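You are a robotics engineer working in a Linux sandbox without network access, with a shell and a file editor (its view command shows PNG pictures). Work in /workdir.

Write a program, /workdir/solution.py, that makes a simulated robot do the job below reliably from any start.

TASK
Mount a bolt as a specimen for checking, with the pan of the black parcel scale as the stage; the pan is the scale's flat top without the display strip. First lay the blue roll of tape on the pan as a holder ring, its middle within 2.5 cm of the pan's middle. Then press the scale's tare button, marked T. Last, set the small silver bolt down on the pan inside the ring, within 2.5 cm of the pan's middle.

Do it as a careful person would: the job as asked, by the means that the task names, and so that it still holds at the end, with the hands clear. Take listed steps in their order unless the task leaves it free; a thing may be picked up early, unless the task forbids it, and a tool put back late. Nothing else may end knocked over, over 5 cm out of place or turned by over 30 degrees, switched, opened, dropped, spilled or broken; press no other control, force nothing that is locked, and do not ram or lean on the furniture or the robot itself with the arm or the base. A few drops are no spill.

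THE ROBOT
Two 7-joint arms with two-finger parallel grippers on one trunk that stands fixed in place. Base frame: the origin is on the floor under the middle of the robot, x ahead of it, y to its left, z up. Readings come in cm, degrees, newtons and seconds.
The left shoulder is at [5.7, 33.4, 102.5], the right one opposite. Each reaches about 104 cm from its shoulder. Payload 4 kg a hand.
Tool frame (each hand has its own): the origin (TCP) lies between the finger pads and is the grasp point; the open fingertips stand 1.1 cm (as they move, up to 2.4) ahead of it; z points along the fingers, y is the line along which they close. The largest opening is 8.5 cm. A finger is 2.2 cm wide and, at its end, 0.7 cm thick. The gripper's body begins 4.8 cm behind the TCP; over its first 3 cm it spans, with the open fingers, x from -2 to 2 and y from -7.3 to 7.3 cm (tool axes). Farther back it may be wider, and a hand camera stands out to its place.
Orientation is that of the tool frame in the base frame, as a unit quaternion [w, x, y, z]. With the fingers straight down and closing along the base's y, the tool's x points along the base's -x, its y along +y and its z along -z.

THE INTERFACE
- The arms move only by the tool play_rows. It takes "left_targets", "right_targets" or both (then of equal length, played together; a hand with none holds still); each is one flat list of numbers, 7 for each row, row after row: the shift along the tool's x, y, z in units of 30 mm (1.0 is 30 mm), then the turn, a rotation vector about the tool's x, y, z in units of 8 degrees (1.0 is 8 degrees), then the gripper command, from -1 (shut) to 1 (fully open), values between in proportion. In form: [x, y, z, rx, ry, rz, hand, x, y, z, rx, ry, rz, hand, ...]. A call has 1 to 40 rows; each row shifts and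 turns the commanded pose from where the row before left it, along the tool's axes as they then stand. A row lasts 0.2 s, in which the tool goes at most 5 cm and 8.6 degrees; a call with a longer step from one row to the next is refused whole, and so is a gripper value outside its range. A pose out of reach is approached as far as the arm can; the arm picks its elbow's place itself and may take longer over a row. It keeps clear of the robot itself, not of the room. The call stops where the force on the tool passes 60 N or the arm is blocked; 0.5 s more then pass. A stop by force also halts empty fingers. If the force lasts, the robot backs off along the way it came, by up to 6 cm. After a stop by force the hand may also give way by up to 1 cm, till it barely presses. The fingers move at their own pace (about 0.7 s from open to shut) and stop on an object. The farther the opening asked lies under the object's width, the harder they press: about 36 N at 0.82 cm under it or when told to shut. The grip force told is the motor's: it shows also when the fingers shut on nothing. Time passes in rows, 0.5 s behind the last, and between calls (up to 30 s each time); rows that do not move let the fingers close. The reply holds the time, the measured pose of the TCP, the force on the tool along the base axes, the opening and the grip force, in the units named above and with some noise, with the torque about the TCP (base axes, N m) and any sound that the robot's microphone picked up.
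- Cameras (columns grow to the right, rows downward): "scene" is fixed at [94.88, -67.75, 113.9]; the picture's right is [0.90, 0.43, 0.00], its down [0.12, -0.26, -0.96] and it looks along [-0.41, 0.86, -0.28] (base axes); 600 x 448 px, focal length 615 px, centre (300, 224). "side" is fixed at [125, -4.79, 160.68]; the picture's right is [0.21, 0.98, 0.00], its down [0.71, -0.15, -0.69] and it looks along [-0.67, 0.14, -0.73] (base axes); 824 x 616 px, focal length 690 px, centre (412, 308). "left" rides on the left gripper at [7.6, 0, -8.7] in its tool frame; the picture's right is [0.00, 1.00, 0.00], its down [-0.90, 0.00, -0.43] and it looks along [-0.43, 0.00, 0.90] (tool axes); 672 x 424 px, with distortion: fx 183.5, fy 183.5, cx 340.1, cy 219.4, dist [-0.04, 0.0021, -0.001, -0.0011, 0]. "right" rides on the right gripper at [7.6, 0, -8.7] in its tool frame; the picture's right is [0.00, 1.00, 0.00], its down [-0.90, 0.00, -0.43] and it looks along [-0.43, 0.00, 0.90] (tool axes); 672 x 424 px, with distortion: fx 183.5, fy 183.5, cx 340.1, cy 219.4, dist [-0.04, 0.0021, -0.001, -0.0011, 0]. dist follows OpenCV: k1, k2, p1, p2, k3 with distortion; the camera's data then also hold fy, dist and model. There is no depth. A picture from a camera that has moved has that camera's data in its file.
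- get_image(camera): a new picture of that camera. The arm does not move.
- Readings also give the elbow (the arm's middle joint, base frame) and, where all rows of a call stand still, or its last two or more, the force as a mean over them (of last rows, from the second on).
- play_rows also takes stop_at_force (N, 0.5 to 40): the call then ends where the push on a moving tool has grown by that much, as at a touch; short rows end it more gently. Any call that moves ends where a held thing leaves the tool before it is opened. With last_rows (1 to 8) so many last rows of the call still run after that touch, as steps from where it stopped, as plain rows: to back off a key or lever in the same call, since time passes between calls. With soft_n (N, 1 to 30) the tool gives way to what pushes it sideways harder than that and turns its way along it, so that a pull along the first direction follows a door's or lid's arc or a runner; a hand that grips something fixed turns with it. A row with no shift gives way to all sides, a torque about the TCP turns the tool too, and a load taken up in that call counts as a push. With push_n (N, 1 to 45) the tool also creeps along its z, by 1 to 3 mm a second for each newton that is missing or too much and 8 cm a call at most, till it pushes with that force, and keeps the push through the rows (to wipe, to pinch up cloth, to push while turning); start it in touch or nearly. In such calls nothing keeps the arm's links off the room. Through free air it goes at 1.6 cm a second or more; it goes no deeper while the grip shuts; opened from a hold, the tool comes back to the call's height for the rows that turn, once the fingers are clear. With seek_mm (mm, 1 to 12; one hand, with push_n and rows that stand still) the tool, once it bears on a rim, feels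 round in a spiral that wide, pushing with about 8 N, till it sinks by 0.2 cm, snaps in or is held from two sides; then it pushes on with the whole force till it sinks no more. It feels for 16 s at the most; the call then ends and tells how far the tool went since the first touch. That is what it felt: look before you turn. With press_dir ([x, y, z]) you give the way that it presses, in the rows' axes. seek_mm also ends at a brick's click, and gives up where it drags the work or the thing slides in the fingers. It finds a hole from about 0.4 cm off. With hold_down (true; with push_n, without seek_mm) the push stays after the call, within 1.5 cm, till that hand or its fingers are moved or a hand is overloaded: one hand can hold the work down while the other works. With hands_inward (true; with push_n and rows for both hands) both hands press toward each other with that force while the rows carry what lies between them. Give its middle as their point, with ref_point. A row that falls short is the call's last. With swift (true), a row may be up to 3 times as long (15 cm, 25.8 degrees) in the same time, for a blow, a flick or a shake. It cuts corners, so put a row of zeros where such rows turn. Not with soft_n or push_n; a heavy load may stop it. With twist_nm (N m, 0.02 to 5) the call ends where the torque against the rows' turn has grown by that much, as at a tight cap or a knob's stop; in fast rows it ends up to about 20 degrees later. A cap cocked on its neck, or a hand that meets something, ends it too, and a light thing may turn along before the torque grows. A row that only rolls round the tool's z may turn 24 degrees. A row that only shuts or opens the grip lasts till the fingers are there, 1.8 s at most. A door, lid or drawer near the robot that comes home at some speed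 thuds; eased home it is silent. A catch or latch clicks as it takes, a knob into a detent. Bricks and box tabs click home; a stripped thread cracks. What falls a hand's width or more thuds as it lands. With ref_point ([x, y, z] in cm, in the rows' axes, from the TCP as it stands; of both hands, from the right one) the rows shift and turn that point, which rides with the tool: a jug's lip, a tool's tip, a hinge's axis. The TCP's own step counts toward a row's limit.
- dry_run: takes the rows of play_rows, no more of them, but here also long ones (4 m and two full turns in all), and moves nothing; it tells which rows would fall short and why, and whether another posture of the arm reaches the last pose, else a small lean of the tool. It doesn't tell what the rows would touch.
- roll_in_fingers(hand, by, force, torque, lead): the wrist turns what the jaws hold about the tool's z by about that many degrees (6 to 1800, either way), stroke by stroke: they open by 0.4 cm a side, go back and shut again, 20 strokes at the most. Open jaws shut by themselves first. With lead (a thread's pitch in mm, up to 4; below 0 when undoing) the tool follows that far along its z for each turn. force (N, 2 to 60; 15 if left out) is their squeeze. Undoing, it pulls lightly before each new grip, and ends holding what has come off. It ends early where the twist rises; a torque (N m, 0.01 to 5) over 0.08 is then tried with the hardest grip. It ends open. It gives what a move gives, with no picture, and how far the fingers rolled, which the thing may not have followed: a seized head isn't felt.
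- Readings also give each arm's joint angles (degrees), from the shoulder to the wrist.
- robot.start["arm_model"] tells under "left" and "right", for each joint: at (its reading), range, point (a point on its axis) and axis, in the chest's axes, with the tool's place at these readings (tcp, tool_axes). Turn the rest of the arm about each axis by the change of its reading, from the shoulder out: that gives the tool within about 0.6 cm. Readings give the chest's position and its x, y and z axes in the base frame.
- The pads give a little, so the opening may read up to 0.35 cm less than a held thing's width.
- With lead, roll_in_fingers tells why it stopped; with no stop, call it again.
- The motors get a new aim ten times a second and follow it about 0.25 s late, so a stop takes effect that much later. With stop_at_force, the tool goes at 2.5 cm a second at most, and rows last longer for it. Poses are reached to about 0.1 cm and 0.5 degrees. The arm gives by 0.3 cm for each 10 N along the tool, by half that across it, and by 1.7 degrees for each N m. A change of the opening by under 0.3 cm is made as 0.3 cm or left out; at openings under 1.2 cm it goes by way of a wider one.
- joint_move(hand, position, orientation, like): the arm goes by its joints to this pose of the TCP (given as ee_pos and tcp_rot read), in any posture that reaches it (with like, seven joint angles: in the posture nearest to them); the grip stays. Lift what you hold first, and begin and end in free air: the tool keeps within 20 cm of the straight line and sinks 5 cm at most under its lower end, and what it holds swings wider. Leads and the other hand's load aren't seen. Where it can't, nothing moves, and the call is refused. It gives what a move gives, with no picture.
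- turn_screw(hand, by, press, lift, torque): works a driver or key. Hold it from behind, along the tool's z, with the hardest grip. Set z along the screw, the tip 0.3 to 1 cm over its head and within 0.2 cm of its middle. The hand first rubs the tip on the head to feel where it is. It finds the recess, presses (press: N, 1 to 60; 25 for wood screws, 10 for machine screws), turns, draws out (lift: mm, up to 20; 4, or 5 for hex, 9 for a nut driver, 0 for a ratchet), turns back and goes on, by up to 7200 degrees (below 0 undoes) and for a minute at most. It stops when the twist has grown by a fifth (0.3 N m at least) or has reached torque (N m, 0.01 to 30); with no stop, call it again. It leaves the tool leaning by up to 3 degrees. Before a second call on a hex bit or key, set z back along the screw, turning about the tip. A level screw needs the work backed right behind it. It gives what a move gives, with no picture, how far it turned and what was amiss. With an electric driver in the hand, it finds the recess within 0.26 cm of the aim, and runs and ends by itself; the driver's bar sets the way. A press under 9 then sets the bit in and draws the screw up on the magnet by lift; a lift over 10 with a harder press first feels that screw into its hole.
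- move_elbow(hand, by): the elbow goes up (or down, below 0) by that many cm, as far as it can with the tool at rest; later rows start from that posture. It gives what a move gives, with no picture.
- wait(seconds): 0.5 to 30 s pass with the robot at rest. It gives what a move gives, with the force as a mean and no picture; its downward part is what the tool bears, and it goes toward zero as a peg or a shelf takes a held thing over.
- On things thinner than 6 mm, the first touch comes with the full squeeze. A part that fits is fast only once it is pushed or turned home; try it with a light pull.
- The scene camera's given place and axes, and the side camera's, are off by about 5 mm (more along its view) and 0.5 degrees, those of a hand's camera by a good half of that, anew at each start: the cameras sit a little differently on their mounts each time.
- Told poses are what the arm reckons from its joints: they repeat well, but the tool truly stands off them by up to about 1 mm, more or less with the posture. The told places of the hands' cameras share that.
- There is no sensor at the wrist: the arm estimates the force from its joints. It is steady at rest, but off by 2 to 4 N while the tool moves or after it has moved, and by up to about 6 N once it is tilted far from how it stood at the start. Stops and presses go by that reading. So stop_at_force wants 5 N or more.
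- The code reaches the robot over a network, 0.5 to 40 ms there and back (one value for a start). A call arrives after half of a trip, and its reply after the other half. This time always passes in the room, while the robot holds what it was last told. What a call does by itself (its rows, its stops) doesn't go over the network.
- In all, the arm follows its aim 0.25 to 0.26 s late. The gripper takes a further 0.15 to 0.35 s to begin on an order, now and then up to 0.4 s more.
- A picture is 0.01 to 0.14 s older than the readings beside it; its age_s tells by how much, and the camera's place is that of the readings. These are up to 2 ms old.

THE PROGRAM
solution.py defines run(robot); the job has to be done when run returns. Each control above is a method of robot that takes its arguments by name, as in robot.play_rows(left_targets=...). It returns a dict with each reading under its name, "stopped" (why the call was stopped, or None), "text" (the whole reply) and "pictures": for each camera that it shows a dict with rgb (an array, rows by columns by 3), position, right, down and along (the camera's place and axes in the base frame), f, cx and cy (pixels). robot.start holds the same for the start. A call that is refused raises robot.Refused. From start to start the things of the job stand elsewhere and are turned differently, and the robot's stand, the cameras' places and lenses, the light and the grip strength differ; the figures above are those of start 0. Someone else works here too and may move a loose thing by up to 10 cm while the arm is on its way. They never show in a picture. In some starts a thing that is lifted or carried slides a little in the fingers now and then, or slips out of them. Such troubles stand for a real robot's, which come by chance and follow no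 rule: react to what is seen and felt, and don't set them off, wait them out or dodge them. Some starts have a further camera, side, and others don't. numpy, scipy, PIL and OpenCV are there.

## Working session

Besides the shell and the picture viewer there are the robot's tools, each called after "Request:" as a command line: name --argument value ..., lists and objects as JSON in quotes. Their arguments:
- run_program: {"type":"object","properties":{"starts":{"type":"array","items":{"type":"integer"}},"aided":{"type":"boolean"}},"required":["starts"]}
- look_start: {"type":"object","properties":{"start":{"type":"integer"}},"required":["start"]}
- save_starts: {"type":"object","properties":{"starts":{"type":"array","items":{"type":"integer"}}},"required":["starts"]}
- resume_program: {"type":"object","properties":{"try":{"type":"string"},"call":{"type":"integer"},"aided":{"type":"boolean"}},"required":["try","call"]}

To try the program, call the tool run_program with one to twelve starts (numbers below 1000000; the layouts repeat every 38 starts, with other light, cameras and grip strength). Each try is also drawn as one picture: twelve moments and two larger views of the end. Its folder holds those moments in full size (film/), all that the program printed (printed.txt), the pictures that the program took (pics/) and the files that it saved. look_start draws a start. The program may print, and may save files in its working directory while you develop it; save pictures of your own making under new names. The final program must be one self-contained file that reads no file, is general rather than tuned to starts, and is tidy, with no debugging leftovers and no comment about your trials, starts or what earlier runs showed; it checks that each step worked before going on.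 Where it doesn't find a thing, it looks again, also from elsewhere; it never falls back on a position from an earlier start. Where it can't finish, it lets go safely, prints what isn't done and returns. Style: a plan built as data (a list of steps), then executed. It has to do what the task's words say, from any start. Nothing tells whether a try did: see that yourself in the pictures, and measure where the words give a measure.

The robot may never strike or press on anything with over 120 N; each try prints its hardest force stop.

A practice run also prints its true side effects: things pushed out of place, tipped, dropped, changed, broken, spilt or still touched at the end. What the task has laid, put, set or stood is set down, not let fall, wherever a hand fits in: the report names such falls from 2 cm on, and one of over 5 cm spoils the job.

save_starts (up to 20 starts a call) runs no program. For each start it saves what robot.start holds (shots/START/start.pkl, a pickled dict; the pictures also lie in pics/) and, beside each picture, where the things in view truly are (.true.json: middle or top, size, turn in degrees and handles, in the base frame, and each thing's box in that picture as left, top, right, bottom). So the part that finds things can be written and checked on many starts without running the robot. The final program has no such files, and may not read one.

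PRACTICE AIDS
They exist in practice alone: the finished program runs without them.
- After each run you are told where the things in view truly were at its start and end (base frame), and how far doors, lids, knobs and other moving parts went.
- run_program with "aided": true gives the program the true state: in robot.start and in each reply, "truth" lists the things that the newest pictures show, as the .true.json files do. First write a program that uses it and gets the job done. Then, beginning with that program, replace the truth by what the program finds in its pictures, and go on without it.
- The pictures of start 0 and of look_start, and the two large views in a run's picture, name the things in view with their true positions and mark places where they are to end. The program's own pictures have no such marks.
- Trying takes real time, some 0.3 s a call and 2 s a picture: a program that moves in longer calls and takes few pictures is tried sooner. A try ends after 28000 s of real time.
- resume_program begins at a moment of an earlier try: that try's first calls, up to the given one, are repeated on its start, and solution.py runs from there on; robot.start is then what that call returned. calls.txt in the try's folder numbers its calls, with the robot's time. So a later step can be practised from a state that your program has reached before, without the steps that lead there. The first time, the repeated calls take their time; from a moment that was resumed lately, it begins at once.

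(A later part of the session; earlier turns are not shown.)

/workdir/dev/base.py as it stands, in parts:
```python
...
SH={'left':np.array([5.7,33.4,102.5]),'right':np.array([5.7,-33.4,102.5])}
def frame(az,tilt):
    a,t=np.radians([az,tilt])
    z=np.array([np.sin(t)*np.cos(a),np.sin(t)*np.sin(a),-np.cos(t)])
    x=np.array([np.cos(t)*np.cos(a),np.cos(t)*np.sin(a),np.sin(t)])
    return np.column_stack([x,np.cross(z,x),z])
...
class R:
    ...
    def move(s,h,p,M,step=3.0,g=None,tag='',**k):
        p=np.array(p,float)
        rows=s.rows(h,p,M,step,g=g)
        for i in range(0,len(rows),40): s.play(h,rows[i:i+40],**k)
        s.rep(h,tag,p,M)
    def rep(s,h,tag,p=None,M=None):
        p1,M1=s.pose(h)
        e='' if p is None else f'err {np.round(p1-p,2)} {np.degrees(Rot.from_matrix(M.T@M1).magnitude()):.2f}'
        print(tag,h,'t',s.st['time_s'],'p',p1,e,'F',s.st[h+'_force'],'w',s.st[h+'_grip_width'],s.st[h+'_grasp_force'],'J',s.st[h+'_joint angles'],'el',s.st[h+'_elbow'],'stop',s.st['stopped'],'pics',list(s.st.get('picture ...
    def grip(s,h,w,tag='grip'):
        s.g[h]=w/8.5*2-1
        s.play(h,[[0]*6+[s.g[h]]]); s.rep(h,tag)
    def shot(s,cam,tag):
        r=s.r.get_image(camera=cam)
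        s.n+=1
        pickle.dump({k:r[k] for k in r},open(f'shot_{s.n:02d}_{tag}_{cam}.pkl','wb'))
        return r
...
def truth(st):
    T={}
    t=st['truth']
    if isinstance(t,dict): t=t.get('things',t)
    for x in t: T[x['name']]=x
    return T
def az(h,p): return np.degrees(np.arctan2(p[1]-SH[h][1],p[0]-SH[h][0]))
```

```bash
cd /workdir; python3 -c "
import pickle
for s in range(38):
    d=pickle.load(open(f'shots/{s}/start.pkl','rb'))
    print(s,d['left_joint angles'],d['right_joint angles'],d['left_tcp_rot'],d['right_tcp_rot'],[round(d['pictures'][c]['f']) for c in ('left','right')],d['pictures']['left']['dist'][:2], d['pictures']['left']['rgb'].shape)
"; ls runs/003_start22 runs/003_start22/*/; head -c 1500 runs/003_start22/printed.txt; cat runs/003_start22/calls.txt | cut -c1-200
```

```text
0 [-34.6, 4.9, 8.3, 95.2, -0.7, 79.9, -137.1] [-18.9, 32.6, -58.1, 82.2, 27.6, 80.2, 140.3] [0.0, -0.001, 1.0, 0.0] [0.001, 0.001, 1.0, 0.0] [184, 184] [-0.04    0.0021] (424, 672, 3)
1 [-45.0, 24.1, -72.4, 85.0, 23.0, 87.5, 153.1] [-9.5, 17.4, -45.3, 84.6, 12.4, 83.1, 144.1] [0.001, 0.0, 1.0, 0.0] [0.0, 0.0, 1.0, 0.0] [184, 184] [-0.04    0.0021] (424, 672, 3)
2 [-2.4, 21.0, -23.2, 81.3, 8.3, 79.3, 159.1] [-27.4, 31.3, -66.0, 82.6, 28.6, 84.2, 141.8] [0.001, 0.001, 1.0, 0.0] [0.001, 0.001, 1.0, 0.0] [184, 184] [-0.04    0.0021] (424, 672, 3)
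3 [-3.4, 30.8, -39.9, 76.4, 19.5, 79.7, 144.1] [-29.0, 29.0, -64.7, 82.3, 26.2, 84.8, 144.8] [0.0, 0.0, 1.0, 0.0] [0.001, 0.001, 1.0, 0.0] [184, 184] [-0.04    0.0021] (424, 672, 3)
4 [-10.1, 29.9, -47.5, 75.7, 21.7, 83.5, 144.1] [-36.1, 32.9, -72.8, 89.7, 31.7, 80.8, 140.9] [0.0, 0.0, 1.0, 0.0] [0.001, -0.001, 1.0, 0.001] [184, 184] [-0.04    0.0021] (424, 672, 3)
5 [-6.9, 19.0, -24.4, 85.9, 7.9, 76.9, 162.0] [-21.4, 18.3, -58.1, 87.6, 15.6, 82.6, 142.6] [-0.001, 0.001, 1.0, 0.0] [0.001, 0.001, 1.0, 0.001] [184, 184] [-0.04    0.0021] (424, 672, 3)
6 [-1.8, 19.9, -21.3, 80.0, 7.2, 81.3, 160.6] [-10.4, 17.7, -46.0, 86.9, 12.9, 80.6, 143.6] [0.0, 0.0, 1.0, 0.0] [0.002, 0.001, 1.0, 0.001] [184, 184] [-0.04    0.0021] (424, 672, 3)
7 [8.8, 15.8, -23.5, 77.4, 6.3, 88.0, 148.2] [-14.7, 31.7, -52.9, 80.6, 25.2, 80.0, 141.6] [0.0, 0.0, 1.0, 0.0] [0.0, 0.0, 1.0, 0.0] [184, 184] [-0.04    0.0021] (424, 672, 3)
8 [12.5, 19.4, -23.9, 77.9, 7.8, 84.3, 144.0] [-28.8, 30.7, -68.0, 80.2, 28.3, 87.5, 142.6] [0.0, 0.0, 1.0, 0.0] [0.001, 0.0, 1.0, 0.0] [184, 184] [-0.04    0.0021] (424, 672, 3)
9 [-12.2, 30.6, -48.4, 80.5, 22.9, 78.9, 143.5] [-23.5, 31.7, -63.5, 80.5, 28.2, 84.7, 141.1] [0.001, 0.001, 1.0, 0.0] [0.001, 0.001, 1.0, 0.0] [184, 184] [-0.04    0.0021] (424, 672, 3)
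10 [-34.1, 26.1, -66.8, 79.8, 23.8, 89.4, 149.2] [5.4, 18.4, -31.6, 77.9, 9.7, 86.2, 143.8] [-0.001, -0.001, 1.0, 0.0] [0.002, 0.0, 1.0, 0.0] [184, 184] [-0.04    0.0021] (424, 672, 3)
11 [-25.0, 5.4, 13.9, 96.3, -1.3, 78.6, -140.8] [-22.0, 33.2, -61.9, 83.2, 29.2, 80.9, 139.5] [0.0, 0.0, 1.0, 0.0] [0.001, 0.0, 1.0, 0.001] [184, 184] [-0.04    0.0021] (424, 672, 3)
12 [-33.8, 6.1, 8.8, 99.3, -1.0, 74.8, -137.2] [-34.5, 32.6, -72.1, 87.8, 31.2, 82.4, 140.8] [0.0, 0.0, 1.0, 0.0] [0.0, 0.001, 1.0, 0.0] [184, 184] [-0.04    0.0021] (424, 672, 3)
13 [3.5, 16.9, -31.1, 79.0, 8.7, 86.4, 146.0] [-27.0, 30.3, -62.5, 85.4, 27.0, 80.5, 143.2] [0.0, 0.001, 1.0, 0.0] [0.001, 0.001, 1.0, 0.0] [184, 184] [-0.04    0.0021] (424, 672, 3)
14 [4.8, 18.4, -31.5, 80.2, 9.6, 84.1, 144.0] [-21.7, 18.9, -58.9, 88.7, 16.3, 81.5, 141.8] [0.0, 0.0, 1.0, 0.0] [0.001, 0.0, 1.0, 0.001] [184, 184] [-0.04    0.0021] (424, 672, 3)
15 [-28.1, 33.4, -70.2, 81.6, 31.3, 86.4, 139.1] [1.6, 31.4, -35.7, 72.7, 18.0, 81.4, 144.0] [0.001, -0.001, 1.0, 0.0] [0.0, 0.0, 1.0, -0.001] [184, 184] [-0.04    0.0021] (424, 672, 3)
16 [-2.7, 34.0, -44.1, 74.7, 23.3, 80.3, 139.8] [-37.0, 35.0, -81.6, 82.1, 34.6, 91.7, 138.3] [0.0, 0.0, 1.0, 0.0] [0.001, 0.001, 1.0, 0.0] [184, 184] [-0.04    0.0021] (424, 672, 3)
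17 [1.7, 30.5, -34.4, 72.6, 16.9, 81.8, 145.3] [-35.4, 32.8, -74.0, 86.6, 31.6, 84.3, 140.7] [0.0, 0.0, 1.0, 0.0] [0.001, 0.001, 1.0, 0.0] [184, 184] [-0.04    0.0021] (424, 672, 3)
18 [-8.1, 18.0, -22.3, 91.3, 7.0, 72.1, 164.7] [-11.0, 17.5, -45.6, 88.3, 12.6, 79.4, 144.3] [0.0, 0.0, 1.0, 0.0] [0.0, 0.001, 1.0, 0.0] [184, 184] [-0.04    0.0021] (424, 672, 3)
19 [-24.8, 24.6, -55.1, 79.6, 20.1, 86.0, 150.8] [-8.8, 30.8, -45.4, 78.8, 21.8, 79.3, 143.4] [0.0, 0.0, 1.0, 0.0] [0.001, 0.001, 1.0, 0.0] [184, 184] [-0.04    0.0021] (424, 672, 3)
20 [-8.0, 24.3, -34.7, 81.7, 14.1, 78.3, 153.0] [-9.5, 17.7, -44.6, 88.0, 12.6, 79.4, 143.9] [0.0, 0.001, 1.0, 0.002] [0.001, 0.0, 1.0, 0.0] [184, 184] [-0.04    0.0021] (424, 672, 3)
21 [12.8, 20.9, -26.7, 72.3, 9.3, 88.9, 141.8] [-48.0, 32.3, -85.8, 86.5, 32.2, 90.7, 143.4] [0.0, 0.0, 1.0, 0.0] [0.0, 0.0, 1.0, 0.0] [184, 184] [-0.04    0.0021] (424, 672, 3)
22 [-43.6, 26.9, -90.9, 88.9, 26.9, 91.3, 133.3] [-10.7, 17.8, -46.7, 86.0, 13.0, 81.7, 143.5] [0.0, 0.0, 1.0, 0.0] [0.0, 0.001, 1.0, 0.0] [184, 184] [-0.04    0.0021] (424, 672, 3)
23 [40.7, 24.4, 66.3, 80.8, -22.4, 89.0, -156.0] [-14.6, 30.1, -51.3, 79.6, 23.4, 81.1, 143.5] [0.001, 0.0, 1.0, -0.001] [0.002, 0.001, 1.0, 0.0] [184, 184] [-0.04    0.0021] (424, 672, 3)
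24 [6.3, 32.0, -29.0, 74.7, 15.3, 77.2, 145.1] [-49.4, 29.9, -84.9, 84.5, 29.8, 92.1, 146.6] [0.0, 0.001, 1.0, 0.0] [0.001, 0.0, 1.0, 0.0] [184, 184] [-0.04    0.0021] (424, 672, 3)
25 [-12.4, 24.3, -39.1, 83.3, 15.4, 77.8, 152.7] [7.0, 19.2, -30.6, 77.3, 9.7, 86.0, 143.1] [0.001, 0.001, 1.0, 0.0] [0.0, 0.0, 1.0, 0.0] [184, 184] [-0.04    0.0021] (424, 672, 3)
26 [-20.9, 23.2, -48.0, 81.4, 17.2, 82.9, 153.1] [-11.3, 31.9, -47.9, 82.1, 23.8, 76.4, 142.1] [0.001, -0.001, 1.0, 0.0] [0.0, 0.001, 1.0, 0.0] [184, 184] [-0.04    0.0021] (424, 672, 3)
27 [7.5, 34.3, -32.3, 70.7, 17.9, 79.8, 141.7] [30.5, 26.5, 53.1, 84.9, -21.3, 79.1, -156.2] [0.0, 0.0, 1.0, 0.0] [0.001, -0.001, 1.0, 0.0] [184, 184] [-0.04    0.0021] (424, 672, 3)
28 [133.1, -43.8, 77.6, 87.0, 43.5, 100.8, 130.1] [-5.1, 30.9, -43.5, 74.0, 20.9, 83.0, 143.3] [0.0, 0.001, 1.0, 0.001] [0.001, 0.0, 1.0, 0.0] [184, 184] [-0.04    0.0021] (424, 672, 3)
29 [-25.0, 5.0, 14.3, 95.4, -1.3, 79.6, -140.3] [-35.1, 31.8, -68.2, 92.9, 30.3, 76.1, 142.4] [0.001, 0.001, 1.0, 0.001] [0.001, 0.0, 1.0, 0.0] [184, 184] [-0.04    0.0021] (424, 672, 3)
30 [-6.7, 22.7, -30.7, 82.0, 11.7, 78.4, 155.6] [13.2, 20.4, -24.6, 76.5, 8.4, 84.9, 142.8] [0.0, 0.0, 1.0, 0.001] [0.001, 0.0, 1.0, 0.0] [184, 184] [-0.04    0.0021] (424, 672, 3)
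31 [10.8, 20.4, -27.9, 76.5, 9.4, 85.3, 142.1] [-30.8, 33.0, -69.6, 86.4, 31.1, 82.0, 140.0] [0.0, 0.001, 1.0, 0.0] [0.001, 0.001, 1.0, 0.0] [184, 184] [-0.04    0.0021] (424, 672, 3)
32 [-4.9, 11.3, -30.9, 87.7, 5.8, 82.7, 153.7] [-14.0, 31.0, -51.5, 80.1, 24.1, 80.3, 142.6] [0.0, 0.0, 1.0, 0.0] [0.0, 0.0, 1.0, 0.0] [184, 184] [-0.04    0.0021] (424, 672, 3)
33 [-16.1, 30.2, -52.6, 80.5, 24.0, 80.8, 143.4] [-23.6, 27.0, -54.1, 86.0, 22.1, 78.4, 148.0] [0.0, 0.0, 1.0, 0.0] [-0.001, -0.001, 1.0, -0.001] [184, 184] [-0.04    0.0021] (424, 672, 3)
34 [-24.9, 37.8, -73.8, 79.7, 36.0, 88.5, 133.8] [6.4, 19.2, -31.8, 75.7, 10.0, 87.8, 142.9] [-0.001, -0.001, 1.0, 0.0] [0.0, 0.0, 1.0, 0.0] [184, 184] [-0.04    0.0021] (424, 672, 3)
35 [-8.3, 17.2, -23.4, 85.9, 6.9, 78.3, 164.4] [0.2, 30.0, -35.4, 73.5, 17.0, 81.5, 145.7] [0.001, 0.0, 1.0, 0.0] [0.001, 0.0, 1.0, 0.001] [184, 184] [-0.04    0.0021] (424, 672, 3)
36 [-18.7, 27.8, -50.2, 84.8, 21.5, 77.4, 147.2] [-18.8, 29.9, -54.4, 82.2, 24.3, 80.3, 144.0] [0.0, 0.001, 1.0, 0.0] [0.0, 0.0, 1.0, 0.0] [184, 184] [-0.04    0.0021] (424, 672, 3)
37 [-39.1, 23.7, 9.8, 82.0, -4.0, 74.8, -130.8] [-6.9, 20.3, -45.5, 86.7, 14.6, 79.1, 140.3] [-0.002, 0.0, 1.0, -0.001] [0.0, 0.0, 1.0, 0.0] [184, 184] [-0.04    0.0021] (424, 672, 3)
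runs/003_start22:
calls.txt
film
film.png
pics
printed.txt
shot_01_over_left.pkl
shot_02_over_right.pkl
shot_03_over_scene.pkl
shot_04_bolt_right.pkl
shot_05_bolt3_right.pkl
shot_06_bolt0_right.pkl
shot_07_pan_right.pkl
shot_08_tape_left.pkl
shot_09_pan_left.pkl
solution.py

runs/003_start22/film/:
00_0s.png
01_0s.png
02_6s.png
03_6s.png
04_6s.png
05_6s.png
06_12s.png
07_12s.png
08_19s.png
09_19s.png
10_21s.png
11_21s.png

runs/003_start22/pics/:
000_left.json
000_left.png
000_right.json
000_right.png
000_scene.json
000_scene.png
000_side.json
000_side.png
005_left.json
005_left.png
006_right.json
006_right.png
007_scene.json
007_scene.png
009_right.json
009_right.png
011_right.json
011_right.png
014_right.json
014_right.png
017_right.json
017_right.png
021_left.json
021_left.png
023_left.json
023_left.png
[{'name': 'masking tape', 'centre': [80.0, 28.0, 81.2], 'size': [11.2, 11.2, 2.5], 'yaw': -90.0, 'tilt': 0, 'foot_top_z': [80.0, 82.5]}, {'name': 'parcel scale pan', 'top': [86.8, 8.0, 81.8], 'size': [14.6, 14.0], 'yaw': -90.0}, {'name': 'parcel scale tare button', 'centre': [76.4, 2.5, 81.9], 'handles': [[76.4, 2.5, 82.1]], 'moves': 'slides', 'axis': [0.0, 0.0, -1.0], 'now': -0.0, 'shut_open': [0.0, 0.2]}, {'name': 'bolt', 'centre': [80.0, -9.0, 81.0], 'size': [1.2, 1.0, 2.0], 'yaw': -90.0, 'tilt': 0, 'foot_top_z': [80.0, 82.0]}]
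flip left t 1.9 p [ 39.59  23.22 110.34]  F [-0.6, 0.2, -0.4] w 8.51 0.1 J [-28.1, 56.4, -123.5, 89.5, 51.7, 117.4, 175.1] el [35.9, 50.7, 126.2] stop None pics []
flip right t 1.9 p [ 42.73 -17.01 107.32]  F [-0.5, -1.8, -0.4] w 8.51 0.0 J [38.6, 12.5, 19.7, 87.7, -4.5, 80.6, 71.2] el [13.7, -27.61, 143.51] stop None pics []
time_s: 1.9
left_ee_pos: [39.59, 23.22, 110.34]
left_tcp_rot: [0.002, 0.621, 0.784, 0.0]
left_force: [-0.6, 0.2, -0.4]
left_wrist_torque: [0.13, -0.07, -0.11]
left_grip_width: 8.51
left_grasp_force: 0.1
left_joint angles: [-28.1, 56.4, -123.5, 89.5, 51.7, 117.4, 175.1]
left_elbow: [35.9, 50.7, 126.2]
left hand out of reach, approached as far as the arm can: row 4 (row 4: joint 6, 7 at its end (1 is at the shoulder); short by 0.1 cm and 13.0 degrees)
right_ee_pos: [42.73, -17.01, 107.32]
right_tcp_rot: [-0.002, 0.708, 0.706, 0.0]
right_force: [-0.5, -1.8, -0.4]
right_wrist_torque: [0.33, -0.03, 0.02]
right_grip_width: 8.51
right1 1.9 s play_rows
2 2.6 s play_rows
3 5.8 s play_rows
4 5.8 s get_image
5 5.8 s get_image
6 5.9 s get_image
7 8.6 s play_rows
8 8.7 s get_image
9 10.2 s play_rows
10 10.2 s get_image
11 11.6 s play_rows
12 11.6 s get_image
13 13.4 s play_rows
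14 15.3 s play_rows
15 15.3 s get_image
16 19.1 s play_rows
17 19.8 s play_rows
18 19.9 s get_image
19 20.6 s play_rows
20 20.6 s get_image
```

View /workdir/runs/003_start22/film.png

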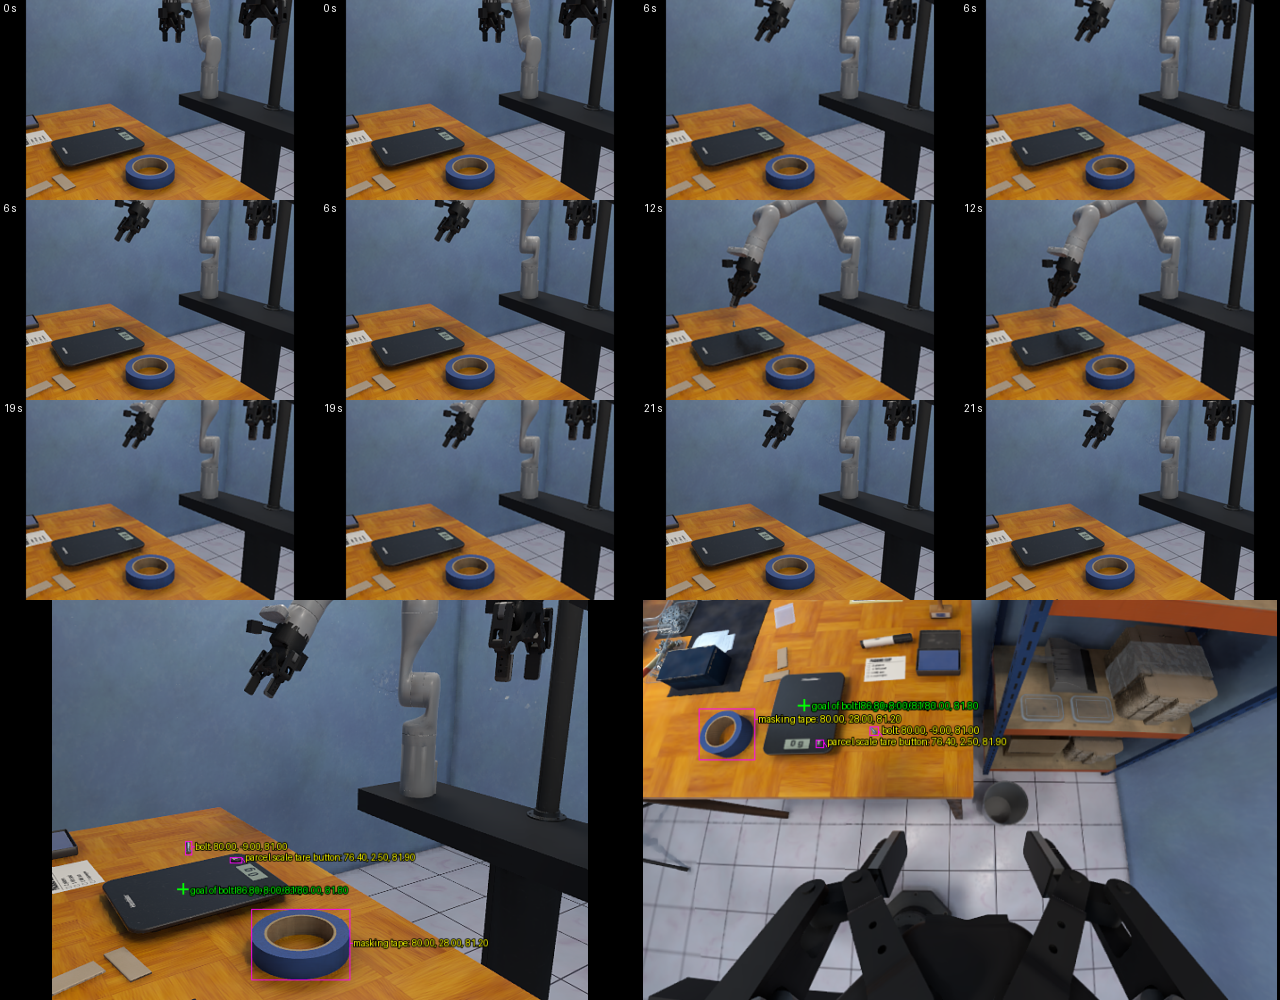

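```bash
cd /workdir; cat >> dev/base.py <<'E'
def quat(M):
    q=Rot.from_matrix(M).as_quat(); return [float(q[3]),float(q[0]),float(q[1]),float(q[2])]
def tip(w): return 1.1+np.sqrt(5.67**2-(3.7-(8.5-w)/2)**2)-4.3
def tcp_for(corner,M,w): return np.array(corner,float)-M@np.array([-1.1,0,tip(w)])
def lean(h,pts,lo=15,reach=70.5):
    for t in range(lo,60):
        if all(np.linalg.norm(np.array(p)-33.4*frame(az(h,p),t)[:,2]-SH[h])<reach for p in pts): return t
    return 60
def unit(a): return np.array([np.cos(np.radians(a)),np.sin(np.radians(a)),0])
def home(r):
    for h,y in (('left',28),('right',-28)):
        r.st=r.r.joint_move(hand=h,position=[55,y,108],orientation=quat(frame(0,30)),like=[0,10,0,100,0,40,0]); r.rep(h,'home')
E
cat > dev/e2.py <<'E'
def run(robot):
    r=R(robot); T=truth(robot.start)
    tape=np.array(T['masking tape']['centre']); bolt=np.array(T['bolt']['centre']); pan=np.array(T['parcel scale pan']['top']); btn=np.array(T['parcel scale tare button']['handles'][0])
    up=np.array([0,0,1.])
    home(r)
    for c in ['left','right']: r.shot(c,'home')
    h='left'; t=lean(h,[tape,pan,pan+[0,0,5]]); print('tilt',t)
    def ring_pose(c,foot):
        a=az(h,c); M=frame(a,t); u=unit(a); side=unit(a+90)
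        off=(2.2*np.cos(np.radians(t))-2.1*np.tan(np.radians(t)))/2
        corner=np.array([c[0],c[1],foot+0.4])-u*off+side*4.6
        return tcp_for(corner,M,2),M
    p,M=ring_pose(tape,80)
    r.move(h,p+up*9,M,step=4.5,tag='above'); r.shot(h,'tape')
    r.move(h,p+up*3.2,M,g=0.0,tag='above'); r.shot(h,'tape2')
    r.move(h,p,M,step=1,stop_at_force=10,tag='down')
    r.grip(h,0); r.shot(h,'tapeheld')
    r.move(h,p+up*3.3,M,step=1,tag='lift'); r.shot(h,'tapelift')
    p,M=ring_pose(pan,81.8)
    r.move(h,p+up*1.5,M,step=2,tag='carry'); r.shot(h,'tapeover')
    r.move(h,p-up*0.4,M,step=0.3,stop_at_force=6,tag='set'); print(r.st['text'])
    r.grip(h,4.2); 
    r.move(h,p+up*6,M,step=2,tag='up'); r.shot(h,'tapeset')
    r.move(h,[55,28,108],frame(0,30),step=4.5,g=1,tag='home')
    h='right'; t=lean(h,[btn,btn+up*8],lo=20); a=az(h,btn); M=frame(a,t); print('tilt',t)
    p=tcp_for(btn,M,0)
    r.move(h,p+up*9,M,step=4.5,tag='above'); r.shot(h,'btn')
    r.grip(h,0); 
    r.move(h,p+up*1,M,tag='above'); r.shot(h,'btn2')
    r.move(h,p-up*1,M,step=0.2,stop_at_force=8,tag='press'); print(r.st['text']); r.shot(h,'btn3')
    r.move(h,p+up*9,M,step=4.5,tag='above'); print(r.st['text']); r.grip(h,8.5); r.shot(h,'btn4')
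    t=lean(h,[bolt,pan,pan+up*5]); print('tilt',t)
    def bolt_pose(c,foot):
        a=az(h,c); M=frame(a,t); u=unit(a)
        off=np.clip(1.1*(45-t)/35,0.15,1.1)
        return tcp_for(np.array([c[0],c[1],foot+0.6])-u*off,M,0.6),M
    p,M=bolt_pose(bolt,80)
    r.move(h,p+up*9,M,step=4.5,tag='above'); r.shot(h,'bolt')
    r.move(h,p+up*2.5,M,g=-0.3,tag='above'); r.shot(h,'bolt2')
    r.move(h,p,M,step=1,stop_at_force=10,tag='down'); r.shot(h,'bolt3')
    r.grip(h,0); r.shot(h,'boltheld')
    r.move(h,p+up*5.2,M,step=1,tag='lift'); r.shot(h,'boltlift')
    p,M=bolt_pose(pan,81.8)
    r.move(h,p+up*3.4,M,step=2,tag='carry'); r.shot(h,'boltover')
    r.move(h,p+up*.6,M,step=1,stop_at_force=8,tag='down')
    r.move(h,p-up*0.3,M,step=0.2,stop_at_force=6,tag='set'); print(r.st['text'])
    r.grip(h,2.2); r.shot(h,'boltopen')
    r.move(h,p+up*6,M,step=2,tag='up'); r.grip(h,8.5); r.shot(h,'boltset')
    r.move(h,[55,-28,108],frame(0,30),step=4.5,g=1,tag='home')
E
cat dev/base.py dev/e2.py > solution.py
```

```text
(no output)
```

Request:
run_program --starts '[22,4]' --aided true

```text
start 22: the program ran to its end; ended at 67 s after 50 calls; force stops 0; side effects: none; picture: runs/004_start22/film.png
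truly, at the start (base frame, cm): masking tape middle [80.0, 28.0, 81.2], turned -90.0 degrees; parcel scale pan top [86.8, 8.0, 81.8], turned -90.0 degrees; parcel scale tare button middle [76.4, 2.5, 81.9], slid to -0.0 (shut 0.0, open 0.2); bolt middle [80.0, -9.0, 81.0], turned -90.0 degrees
truly, at the end (base frame, cm): masking tape middle [86.7, 8.1, 83.0], turned -101.0 degrees; parcel scale pan top [86.8, 8.0, 81.8], turned -90.0 degrees; parcel scale tare button middle [76.4, 2.5, 81.9], slid to -0.0 (shut 0.0, open 0.2); bolt middle [86.9, 8.0, 82.8], turned -86.0 degrees; parcel scale middle [85.0, 8.0, 80.9], turned -90.0 degrees
truly, parts that move: parcel scale tare button slides from 0 (shut) to 2 (open) mm: -0 at the start, -0 to 1.2 on the way, -0 at the end; navy box lid turns from 0 (shut) to 150 (open) degrees: -0 at the start, -0 to -0 on the way, -0 at the end
1, 0.4] w 2.94 0.0 J [12.2, 53.8, -10.3, 78.5, 38.4, 10.1, -32.9] el [39.21, -26.4, 127.4] stop None pics []
grip right t 52.3 p [79.19 -9.36 83.17]  F [0.3, 1.9, -0.1] w 0.58 20.3 J [12.8, 53.5, -9.3, 78.9, 38.5, 9.5, -33.4] el [39.09, -26.1, 127.59] stop None pics []
lift right t 54.1 p [79.13 -9.25 88.46] err [-0.02  0.03  0.07] 0.38 F [1.4, 1.0, -0.7] w 0.58 20.4 J [9.2, 49.7, -16.0, 76.9, 36.8, 16.9, -29.1] el [37.59, -28.49, 129.8] stop None pics []
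carry right t 56.8 p [86.14  7.6  88.31] err [ 0.14  0.01 -0.08] 0.36 F [0.8, 0.0, 0.6] w 0.58 19.6 J [21.0, 70.4, -26.0, 31.8, 32.4, 41.4, -11.5] el [43.11, -19.41, 116.9] stop None pics []
down right t 58.4 p [85.91  7.6  85.54] err [-0.09  0.01 -0.05] 0.43 F [0.3, -1.7, 1.4] w 0.58 20.0 J [20.0, 71.5, -27.2, 35.3, 35.4, 37.2, -13.6] el [43.6, -19.89, 116.08] stop None pics []
set right t 60.0 p [86.08  7.58 84.97] err [ 0.08 -0.01  0.28] 0.34 F [-0.5, 0.3, 3.1] w 0.58 19.9 J [20.4, 72.2, -26.6, 34.4, 35.4, 37.4, -14.1] el [43.7, -19.6, 115.6] stop None pics []
time_s: 60.0
left_ee_pos: [54.93, 27.99, 107.96]
left_tcp_rot: [0.0, 0.966, -0.001, 0.26]
left_force: [-0.8, -0.2, 0.1]
left_wrist_torque: [0.21, -0.14, 0.0]
left_grip_width: 8.51
left_grasp_force: 0.1
left_joint angles: [13.7, 5.1, 6.0, 102.7, 5.0, 42.4, -10.6]
left_elbow: [9.9, 32.58, 144.38]
right_ee_pos: [86.08, 7.58, 84.97]
right_tcp_rot: [-0.078, 0.914, 0.218, 0.334]
right_force: [-0.5, 0.3, 3.1]
right_wrist_torque: [0.01, 0.05, -0.03]
right_grip_width: 0.58
right_grasp_force: 19.9
right_joint angles: [20.4, 72.2, -26.6, 34.4, 35.4, 37.4, -14.1]
right_elbow: [43.7, -19.6, 115.6]
right joints allow a turn about the tool's z of: [180.0, -200.0]
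chest position: [0.01, -0.01, 102.49]
chest axes: [[1.0, 0.0, 0.0001], [0.0, 1.0, 0.0], [-0.0001, 0.0, 1.0]]
grip right t 61.1 p [86.    7.57 84.67]  F [1.4, 1.5, -1.1] w 2.21 0.1 J [20.4, 72.4, -26.7, 34.3, 35.3, 37.7, -14.0] el [43.7, -19.6, 115.5] stop None pics []
up right t 62.5 p [85.97  7.52 91.  ] err [-0.03 -0.07  0.01] 0.34 F [-0.3, 0.7, 0.2] w 2.21 0.1 J [20.6, 68.9, -28.1, 30.8, 33.3, 44.0, -11.3] el [42.79, -19.79, 117.9] stop None pics []
grip right t 64.0 p [85.97  7.54 91.  ]  F [-0.1, 0.6, 0.1] w 8.51 0.1 J [20.6, 68.9, -28.1, 30.8, 33.3, 44.0, -11.3] el [42.79, -19.79, 117.9] stop None pics []
home right t 67.2 p [ 55.11 -28.11 108.03] err [ 0.11 -0.11  0.03] 0.37 F [0.4, 0.9, -0.2] w 8.51 0.1 J [-15.8, 6.8, -26.6, 101.5, 11.5, 43.1, -15.8] el [10.4, -34.89, 144.31] stop None pics []

start 4: the program ran to its end; ended at 67 s after 50 calls; force stops 0; side effects: none; picture: runs/004_start4/film.png
truly, at the start (base frame, cm): masking tape middle [60.0, 13.0, 81.2], turned -90.0 degrees; parcel scale pan top [66.8, -7.0, 81.8], turned -90.0 degrees; parcel scale tare button middle [56.4, -12.5, 81.9], slid to -0.0 (shut 0.0, open 0.2); bolt middle [60.0, -24.0, 81.0], turned -90.0 degrees; parcel scale middle [65.0, -7.0, 80.9], turned -90.0 degrees; navy box lid middle [79.9, 28.2, 83.9], turned to -0.0 degrees (shut 0.0, open 150.0); packing slip middle [78.5, -24.5, 80.0], turned -87.0 degrees; cardboard offcut middle [77.5, 5.0, 80.1], turned -80.0 degrees; navy box middle [80.1, 28.2, 82.0], turned -88.0 degrees; ink pad middle [83.0, -38.5, 80.8], turned -90.0 degrees; cardboard offcut middle [83.6, 4.8, 80.1], turned 15.0 degrees
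truly, at the end (base frame, cm): masking tape middle [66.9, -7.1, 83.0], turned -103.0 degrees; parcel scale pan top [66.8, -7.0, 81.8], turned -90.0 degrees; parcel scale tare button middle [56.4, -12.5, 81.9], slid to -0.0 (shut 0.0, open 0.2); bolt middle [66.8, -7.1, 82.8], turned -78.0 degrees; navy box lid middle [79.9, 28.2, 83.9], turned to -0.0 degrees (shut 0.0, open 150.0); parcel scale middle [65.0, -7.0, 80.9], turned -90.0 degrees; packing slip middle [78.5, -24.5, 80.0], turned -87.0 degrees; navy box middle [80.1, 28.2, 82.0], turned -88.0 degrees; ink pad middle [83.0, -38.5, 80.8], turned -90.0 degrees; nut middle [80.1, 42.0, 80.9], turned 167.0 degrees; paint brush middle [82.6, 40.1, 83.2], turned -165.0 degrees; nut middle [80.4, 44.9, 80.9], turned 11.0 degrees; marker pen middle [86.5, -24.5, 80.9], turned -82.0 degrees; cardboard offcut middle [77.5, 5.0, 80.1], turned -80.0 degrees; nut middle [83.2, 43.9, 80.7], turned -85.0 degrees; nut middle [83.0, 45.0, 80.7], turned -55.0 degrees
truly, parts that move: parcel scale tare button slides from 0 (shut) to 2 (open) mm: -0 at the start, -0 to 1.5 on the way, -0 at the end; navy box lid turns from 0 (shut) to 150 (open) degrees: -0 at the start, -0 to -0 on the way, -0 at the end
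.35 F [-0.1, -0.8, 0.7] w 3.0 0.0 J [8.1, 36.3, -1.9, 101.3, 2.5, 27.1, -1.7] el [30.79, -30.0, 136.39] stop None pics []
grip right t 52.3 p [ 59.48 -24.08  83.33]  F [-0.3, -0.8, 0.3] w 0.56 22.9 J [8.0, 36.3, -1.9, 101.3, 2.5, 27.2, -1.7] el [30.7, -30.0, 136.37] stop None pics []
lift right t 54.1 p [ 59.54 -24.1   88.51] err [ 0.05 -0.01  0.04] 0.37 F [0.0, 0.3, -0.1] w 0.56 23.1 J [7.4, 31.7, -2.6, 97.4, 1.9, 36.3, -1.0] el [27.99, -30.7, 138.31] stop None pics []
carry right t 56.8 p [66.31 -7.12 88.39] err [-0.01  0.09 -0.08] 0.14 F [-0.2, -0.5, -0.6] w 0.56 22.7 J [20.6, 44.8, -4.8, 72.0, 4.7, 48.3, -2.8] el [33.91, -23.1, 132.39] stop None pics []
down right t 58.4 p [66.3  -7.23 85.68] err [-0.02 -0.02  0.01] 0.06 F [0.2, -0.6, 1.2] w 0.56 23.5 J [20.6, 46.6, -4.6, 74.0, 4.9, 44.6, -2.9] el [34.8, -22.79, 131.4] stop None pics []
set right t 59.9 p [66.34 -7.21 85.13] err [ 0.02 -0.    0.36] 0.25 F [-1.4, -0.9, 6.2] w 0.56 23.9 J [20.6, 47.0, -4.5, 74.4, 4.9, 43.6, -3.0] el [34.9, -22.7, 131.21] stop None pics []
time_s: 59.9
left_ee_pos: [54.87, 27.74, 108.09]
left_tcp_rot: [-0.001, 0.966, 0.003, 0.259]
left_force: [-0.7, 0.8, -0.9]
left_wrist_torque: [-0.28, -0.07, -0.02]
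left_grip_width: 8.52
left_grasp_force: 0.2
left_joint angles: [14.4, 5.2, 6.1, 102.4, 5.7, 43.0, -11.9]
left_elbow: [9.9, 32.6, 144.4]
right_ee_pos: [66.34, -7.21, 85.13]
right_tcp_rot: [-0.026, 0.971, 0.201, 0.13]
right_force: [-1.4, -0.9, 6.2]
right_wrist_torque: [-0.06, 0.15, 0.22]
right_grip_width: 0.56
right_grasp_force: 23.9
right_joint angles: [20.6, 47.0, -4.5, 74.4, 4.9, 43.6, -3.0]
right_elbow: [34.9, -22.7, 131.21]
right joints allow a turn about the tool's z of: [210.0, -210.0]
chest position: [0.01, -0.01, 102.48]
chest axes: [[1.0, 0.0, 0.0002], [0.0, 1.0, 0.0], [-0.0002, 0.0, 1.0]]
grip right t 61.4 p [66.32 -7.23 85.12]  F [-0.6, 0.4, 0.4] w 2.2 0.1 J [20.6, 47.0, -4.6, 74.2, 4.9, 44.0, -3.0] el [34.99, -22.71, 131.21] stop None pics []
up right t 62.6 p [66.4  -7.18 90.73] err [ 0.08  0.03 -0.34] 0.06 F [0.2, 0.3, -0.9] w 2.2 0.1 J [20.5, 43.4, -4.9, 70.1, 4.5, 51.6, -2.6] el [33.3, -23.39, 133.1] stop None pics []
grip right t 64.1 p [66.35 -7.19 90.71]  F [-0.9, 0.2, 0.5] w 8.48 0.1 J [20.5, 43.4, -4.9, 70.2, 4.5, 51.6, -2.6] el [33.19, -23.42, 133.1] stop None pics []
home right t 66.8 p [ 55.07 -27.97 107.93] err [ 0.07  0.03 -0.07] 0.25 F [0.0, 1.1, 0.8] w 8.48 0.1 J [11.1, 5.5, 3.4, 102.3, 4.8, 42.7, -10.5] el [10.12, -32.69, 144.41] stop None pics []
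```

```bash
cd /workdir; grep -v -E '^(left_|right_|chest|time_s)' runs/004_start22/printed.txt | cut -c1-190; echo; grep -A3 -E 'press|set left' runs/004_start4/printed.txt | cut -c1-200; grep -i -E 'sound|click|beep|heard' runs/004_start*/printed.txt
cat > dev/sheet.py <<'E'
import sys,glob,pickle,cv2,numpy as np
def sheet(files,out,cols=3,sc=1.0):
    ims=[]
    for f in files:
        d=pickle.load(open(f,'rb')); p=list(d['pictures'].values())[0]
        im=cv2.resize(p['rgb'][:,:,::-1],(int(672*sc),int(424*sc)),interpolation=cv2.INTER_AREA)
        cv2.putText(im,f.split('/')[-1][5:-4],(5,20),0,0.6,(0,255,255),2); ims.append(im)
    while len(ims)%cols: ims.append(ims[0]*0)
    cv2.imwrite(out,np.vstack([np.hstack(ims[i:i+cols]) for i in range(0,len(ims),cols)]))
if __name__=='__main__':
    f=sorted(glob.glob(sys.argv[1]+'/shot_*.pkl'))
    sheet(f[:12],'v/s1.png'); sheet(f[12:24],'v/s2.png')
E
python3 dev/sheet.py runs/004_start22
```

```text
home left t 8.0 p [ 55.    27.97 108.04]  F [-1.1, -0.2, -0.1] w 8.51 0.1 J [5.6, 5.5, -3.1, 102.2, 6.9, 42.8, -12.3] el [10.0, 33.1, 144.4] stop None pics []
home right t 16.5 p [ 55.   -28.03 107.97]  F [0.1, -0.6, 1.5] w 8.51 0.0 J [6.0, 5.5, -2.7, 102.3, 7.0, 42.7, -12.2] el [10.0, -33.1, 144.39] stop None pics []
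tilt 29
above left t 18.8 p [79.76 32.59 91.98] err [ 0.03 -0.04 -0.1 ] 0.51 F [-0.7, -0.4, 0.7] w 8.51 0.0 J [-1.5, 45.8, -1.2, 68.3, -2.9, 37.2, 6.6] el [36.09, 34.32, 131.88] stop None pics []
above left t 20.3 p [79.69 32.74 86.32] err [-0.04  0.11  0.04] 0.24 F [-0.3, -0.7, 0.3] w 4.22 0.1 J [-1.7, 49.4, -1.6, 72.3, -2.7, 29.3, 7.4] el [37.89, 34.49, 129.88] stop None pics []
down left t 22.2 p [79.71 32.59 83.06] err [-0.02 -0.04 -0.02] 0.24 F [-1.0, -0.5, 0.5] w 4.22 0.1 J [-1.7, 52.1, -1.7, 73.5, -2.8, 25.5, 7.6] el [39.1, 34.49, 128.4] stop None pics []
grip left t 23.9 p [79.78 32.57 83.07]  F [-1.2, -0.5, -0.1] w 1.98 21.7 J [-1.3, 52.1, -1.2, 73.3, -2.8, 25.6, 7.0] el [39.21, 34.3, 128.3] stop None pics []
lift left t 25.3 p [79.72 32.67 86.49] err [-0.01  0.04  0.11] 0.42 F [-1.0, 0.2, 0.1] w 1.98 21.2 J [-2.1, 49.5, -2.0, 71.7, -2.9, 30.1, 7.7] el [37.92, 34.67, 129.79] stop None pics []
carry left t 28.1 p [87.6  12.51 86.24] err [ 0.   -0.06 -0.14] 0.32 F [0.3, -1.0, -0.6] w 1.95 21.8 J [12.9, 65.7, -1.5, 36.5, -0.8, 48.7, 4.3] el [43.51, 24.9, 119.8] stop None pics []
set left t 30.0 p [87.59 12.64 85.19] err [-0.01  0.07  0.71] 0.49 F [-0.2, -0.4, 1.5] w 1.95 22.1 J [12.9, 66.6, -1.4, 36.0, -0.7, 48.8, 4.4] el [43.79, 24.91, 119.22] stop stopped in row 6
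left joints allow a turn about the tool's z of: [180.0, -190.0]
stopped in row 6 (left hand): the force on the tool changed by as much as was asked; the commanded pose now lies on the row's line, as far along as the tool got
grip left t 31.1 p [87.59 12.63 85.18]  F [0.1, -0.5, 1.0] w 4.16 0.1 J [12.9, 66.6, -1.4, 36.0, -0.7, 48.8, 4.4] el [43.79, 24.91, 119.22] stop None pics []
up left t 32.4 p [87.58 12.55 90.82] err [-0.02 -0.02 -0.06] 0.28 F [-0.6, -1.2, 1.6] w 4.16 0.1 J [12.8, 63.9, -1.6, 31.8, -0.8, 55.2, 4.7] el [43.01, 25.11, 121.0] stop None pics []
home left t 35.0 p [ 54.9   28.02 108.  ] err [-0.1   0.02  0.  ] 0.12 F [-0.6, -0.4, -0.5] w 8.51 0.0 J [13.7, 5.1, 6.0, 102.7, 5.0, 42.5, -10.6] el [9.79, 32.61, 144.38] stop None pics []
tilt 20
above right t 37.5 p [76.58  2.61 93.81] err [0.   0.02 0.04] 0.25 F [-1.5, 0.7, 1.5] w 8.51 0.1 J [24.5, 62.2, -10.2, 27.0, 9.7, 71.3, -2.4] el [40.11, -18.11, 122.19] stop None pics []
grip right t 39.1 p [76.62  2.58 93.76]  F [-1.0, 0.1, -0.3] w 0.0 16.6 J [24.4, 62.3, -10.2, 27.1, 9.6, 71.1, -2.3] el [40.11, -18.11, 122.19] stop None pics []
above right t 40.2 p [76.63  2.6  85.87] err [0.05 0.01 0.1 ] 0.31 F [-0.7, -1.0, 1.4] w 0.0 16.2 J [24.1, 64.0, -9.4, 37.7, 10.2, 58.7, -3.7] el [40.69, -18.1, 120.98] stop None pics []
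press right t 43.2 p [76.58  2.55 84.53] err [ 0.   -0.04  0.76] 0.28 F [1.5, -0.3, 3.2] w 0.0 11.8 J [23.8, 64.8, -9.6, 38.5, 10.0, 57.4, -3.5] el [41.0, -18.08, 120.51] stop stopped in row
right joints allow a turn about the tool's z of: [190.0, -190.0]
heard: click
stopped in row 11 (right hand): the force on the tool changed by as much as was asked; the commanded pose now lies on the row's line, as far along as the tool got
above right t 44.4 p [76.47  2.57 93.66] err [-0.11 -0.02 -0.11] 0.17 F [-1.5, 0.3, -1.4] w 0.0 16.2 J [24.7, 61.7, -9.5, 28.5, 9.4, 70.2, -2.5] el [39.8, -17.99, 122.49] stop None pics []
right joints allow a turn about the tool's z of: [180.0, -180.0]
grip right t 46.2 p [76.51  2.57 93.68]  F [-0.9, 0.5, -0.1] w 8.51 0.0 J [24.7, 61.6, -9.5, 28.5, 9.4, 70.1, -2.5] el [39.81, -18.1, 122.6] stop None pics []
tilt 40
above right t 47.8 p [79.2  -9.28 92.14] err [ 0.05  0.   -0.05] 0.38 F [-0.3, 0.4, 1.3] w 8.51 0.0 J [6.8, 47.6, -20.7, 74.7, 36.8, 22.3, -26.8] el [36.81, -29.92, 131.01] stop None pics []
above right t 49.5 p [79.1  -9.24 85.78] err [-0.05  0.04  0.09] 0.36 F [2.5, 0.9, -1.1] w 2.94 0.0 J [10.7, 51.7, -13.5, 77.6, 38.2, 14.2, -31.3] el [38.39, -27.42, 128.7] stop None pics []
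down right t 51.1 p [79.16 -9.18 83.08] err [ 0.01  0.1  -0.11] 0.29 F [0.0, -0.1, 0.4] w 2.94 0.0 J [12.2, 53.8, -10.3, 78.5, 38.4, 10.1, -32.9] el [39.21, -26.4, 127.4] stop None pics []
grip right t 52.3 p [79.19 -9.36 83.17]  F [0.3, 1.9, -0.1] w 0.58 20.3 J [12.8, 53.5, -9.3, 78.9, 38.5, 9.5, -33.4] el [39.09, -26.1, 127.59] stop None pics []
lift right t 54.1 p [79.13 -9.25 88.46] err [-0.02  0.03  0.07] 0.38 F [1.4, 1.0, -0.7] w 0.58 20.4 J [9.2, 49.7, -16.0, 76.9, 36.8, 16.9, -29.1] el [37.59, -28.49, 129.8] stop None pics []
carry right t 56.8 p [86.14  7.6  88.31] err [ 0.14  0.01 -0.08] 0.36 F [0.8, 0.0, 0.6] w 0.58 19.6 J [21.0, 70.4, -26.0, 31.8, 32.4, 41.4, -11.5] el [43.11, -19.41, 116.9] stop None pics []
down right t 58.4 p [85.91  7.6  85.54] err [-0.09  0.01 -0.05] 0.43 F [0.3, -1.7, 1.4] w 0.58 20.0 J [20.0, 71.5, -27.2, 35.3, 35.4, 37.2, -13.6] el [43.6, -19.89, 116.08] stop None pics []
set right t 60.0 p [86.08  7.58 84.97] err [ 0.08 -0.01  0.28] 0.34 F [-0.5, 0.3, 3.1] w 0.58 19.9 J [20.4, 72.2, -26.6, 34.4, 35.4, 37.4, -14.1] el [43.7, -19.6, 115.6] stop None pics []
right joints allow a turn about the tool's z of: [180.0, -200.0]
grip right t 61.1 p [86.    7.57 84.67]  F [1.4, 1.5, -1.1] w 2.21 0.1 J [20.4, 72.4, -26.7, 34.3, 35.3, 37.7, -14.0] el [43.7, -19.6, 115.5] stop None pics []
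up right t 62.5 p [85.97  7.52 91.  ] err [-0.03 -0.07  0.01] 0.34 F [-0.3, 0.7, 0.2] w 2.21 0.1 J [20.6, 68.9, -28.1, 30.8, 33.3, 44.0, -11.3] el [42.79, -19.79, 117.9] stop None pics []
grip right t 64.0 p [85.97  7.54 91.  ]  F [-0.1, 0.6, 0.1] w 8.51 0.1 J [20.6, 68.9, -28.1, 30.8, 33.3, 44.0, -11.3] el [42.79, -19.79, 117.9] stop None pics []
home right t 67.2 p [ 55.11 -28.11 108.03] err [ 0.11 -0.11  0.03] 0.37 F [0.4, 0.9, -0.2] w 8.51 0.1 J [-15.8, 6.8, -26.6, 101.5, 11.5, 43.1, -15.8] el [10.4, -34.89, 144.31] stop None pics

set left t 29.3 p [69.12 -2.98 84.84] err [ 0.08 -0.01  0.39] 0.35 F [-0.8, 2.2, 4.8] w 1.88 24.6 J [26.6, 57.0, -5.9, 53.3, 4.3, 54.9, 2.4] el [37.71, 17.71, 125.48] stop None pics []
time_s: 29.3
left_ee_pos: [69.12, -2.98, 84.84]
left_tcp_rot: [0.04, 0.949, -0.287, 0.124]
--
press right t 43.9 p [ 56.53 -12.43  84.51] err [-0.05 -0.01  0.74] 0.12 F [-1.3, -0.6, 3.4] w 0.0 15.5 J [19.3, 34.0, -3.9, 105.4, 6.2, 20.7, -5.3] el [28.4, -25.71, 137.4] stop stopped in row 11 (ri
time_s: 43.9
left_ee_pos: [54.88, 27.74, 108.08]
left_tcp_rot: [-0.001, 0.966, 0.003, 0.258]
runs/004_start22/printed.txt:heard: click
runs/004_start4/printed.txt:heard: click
```

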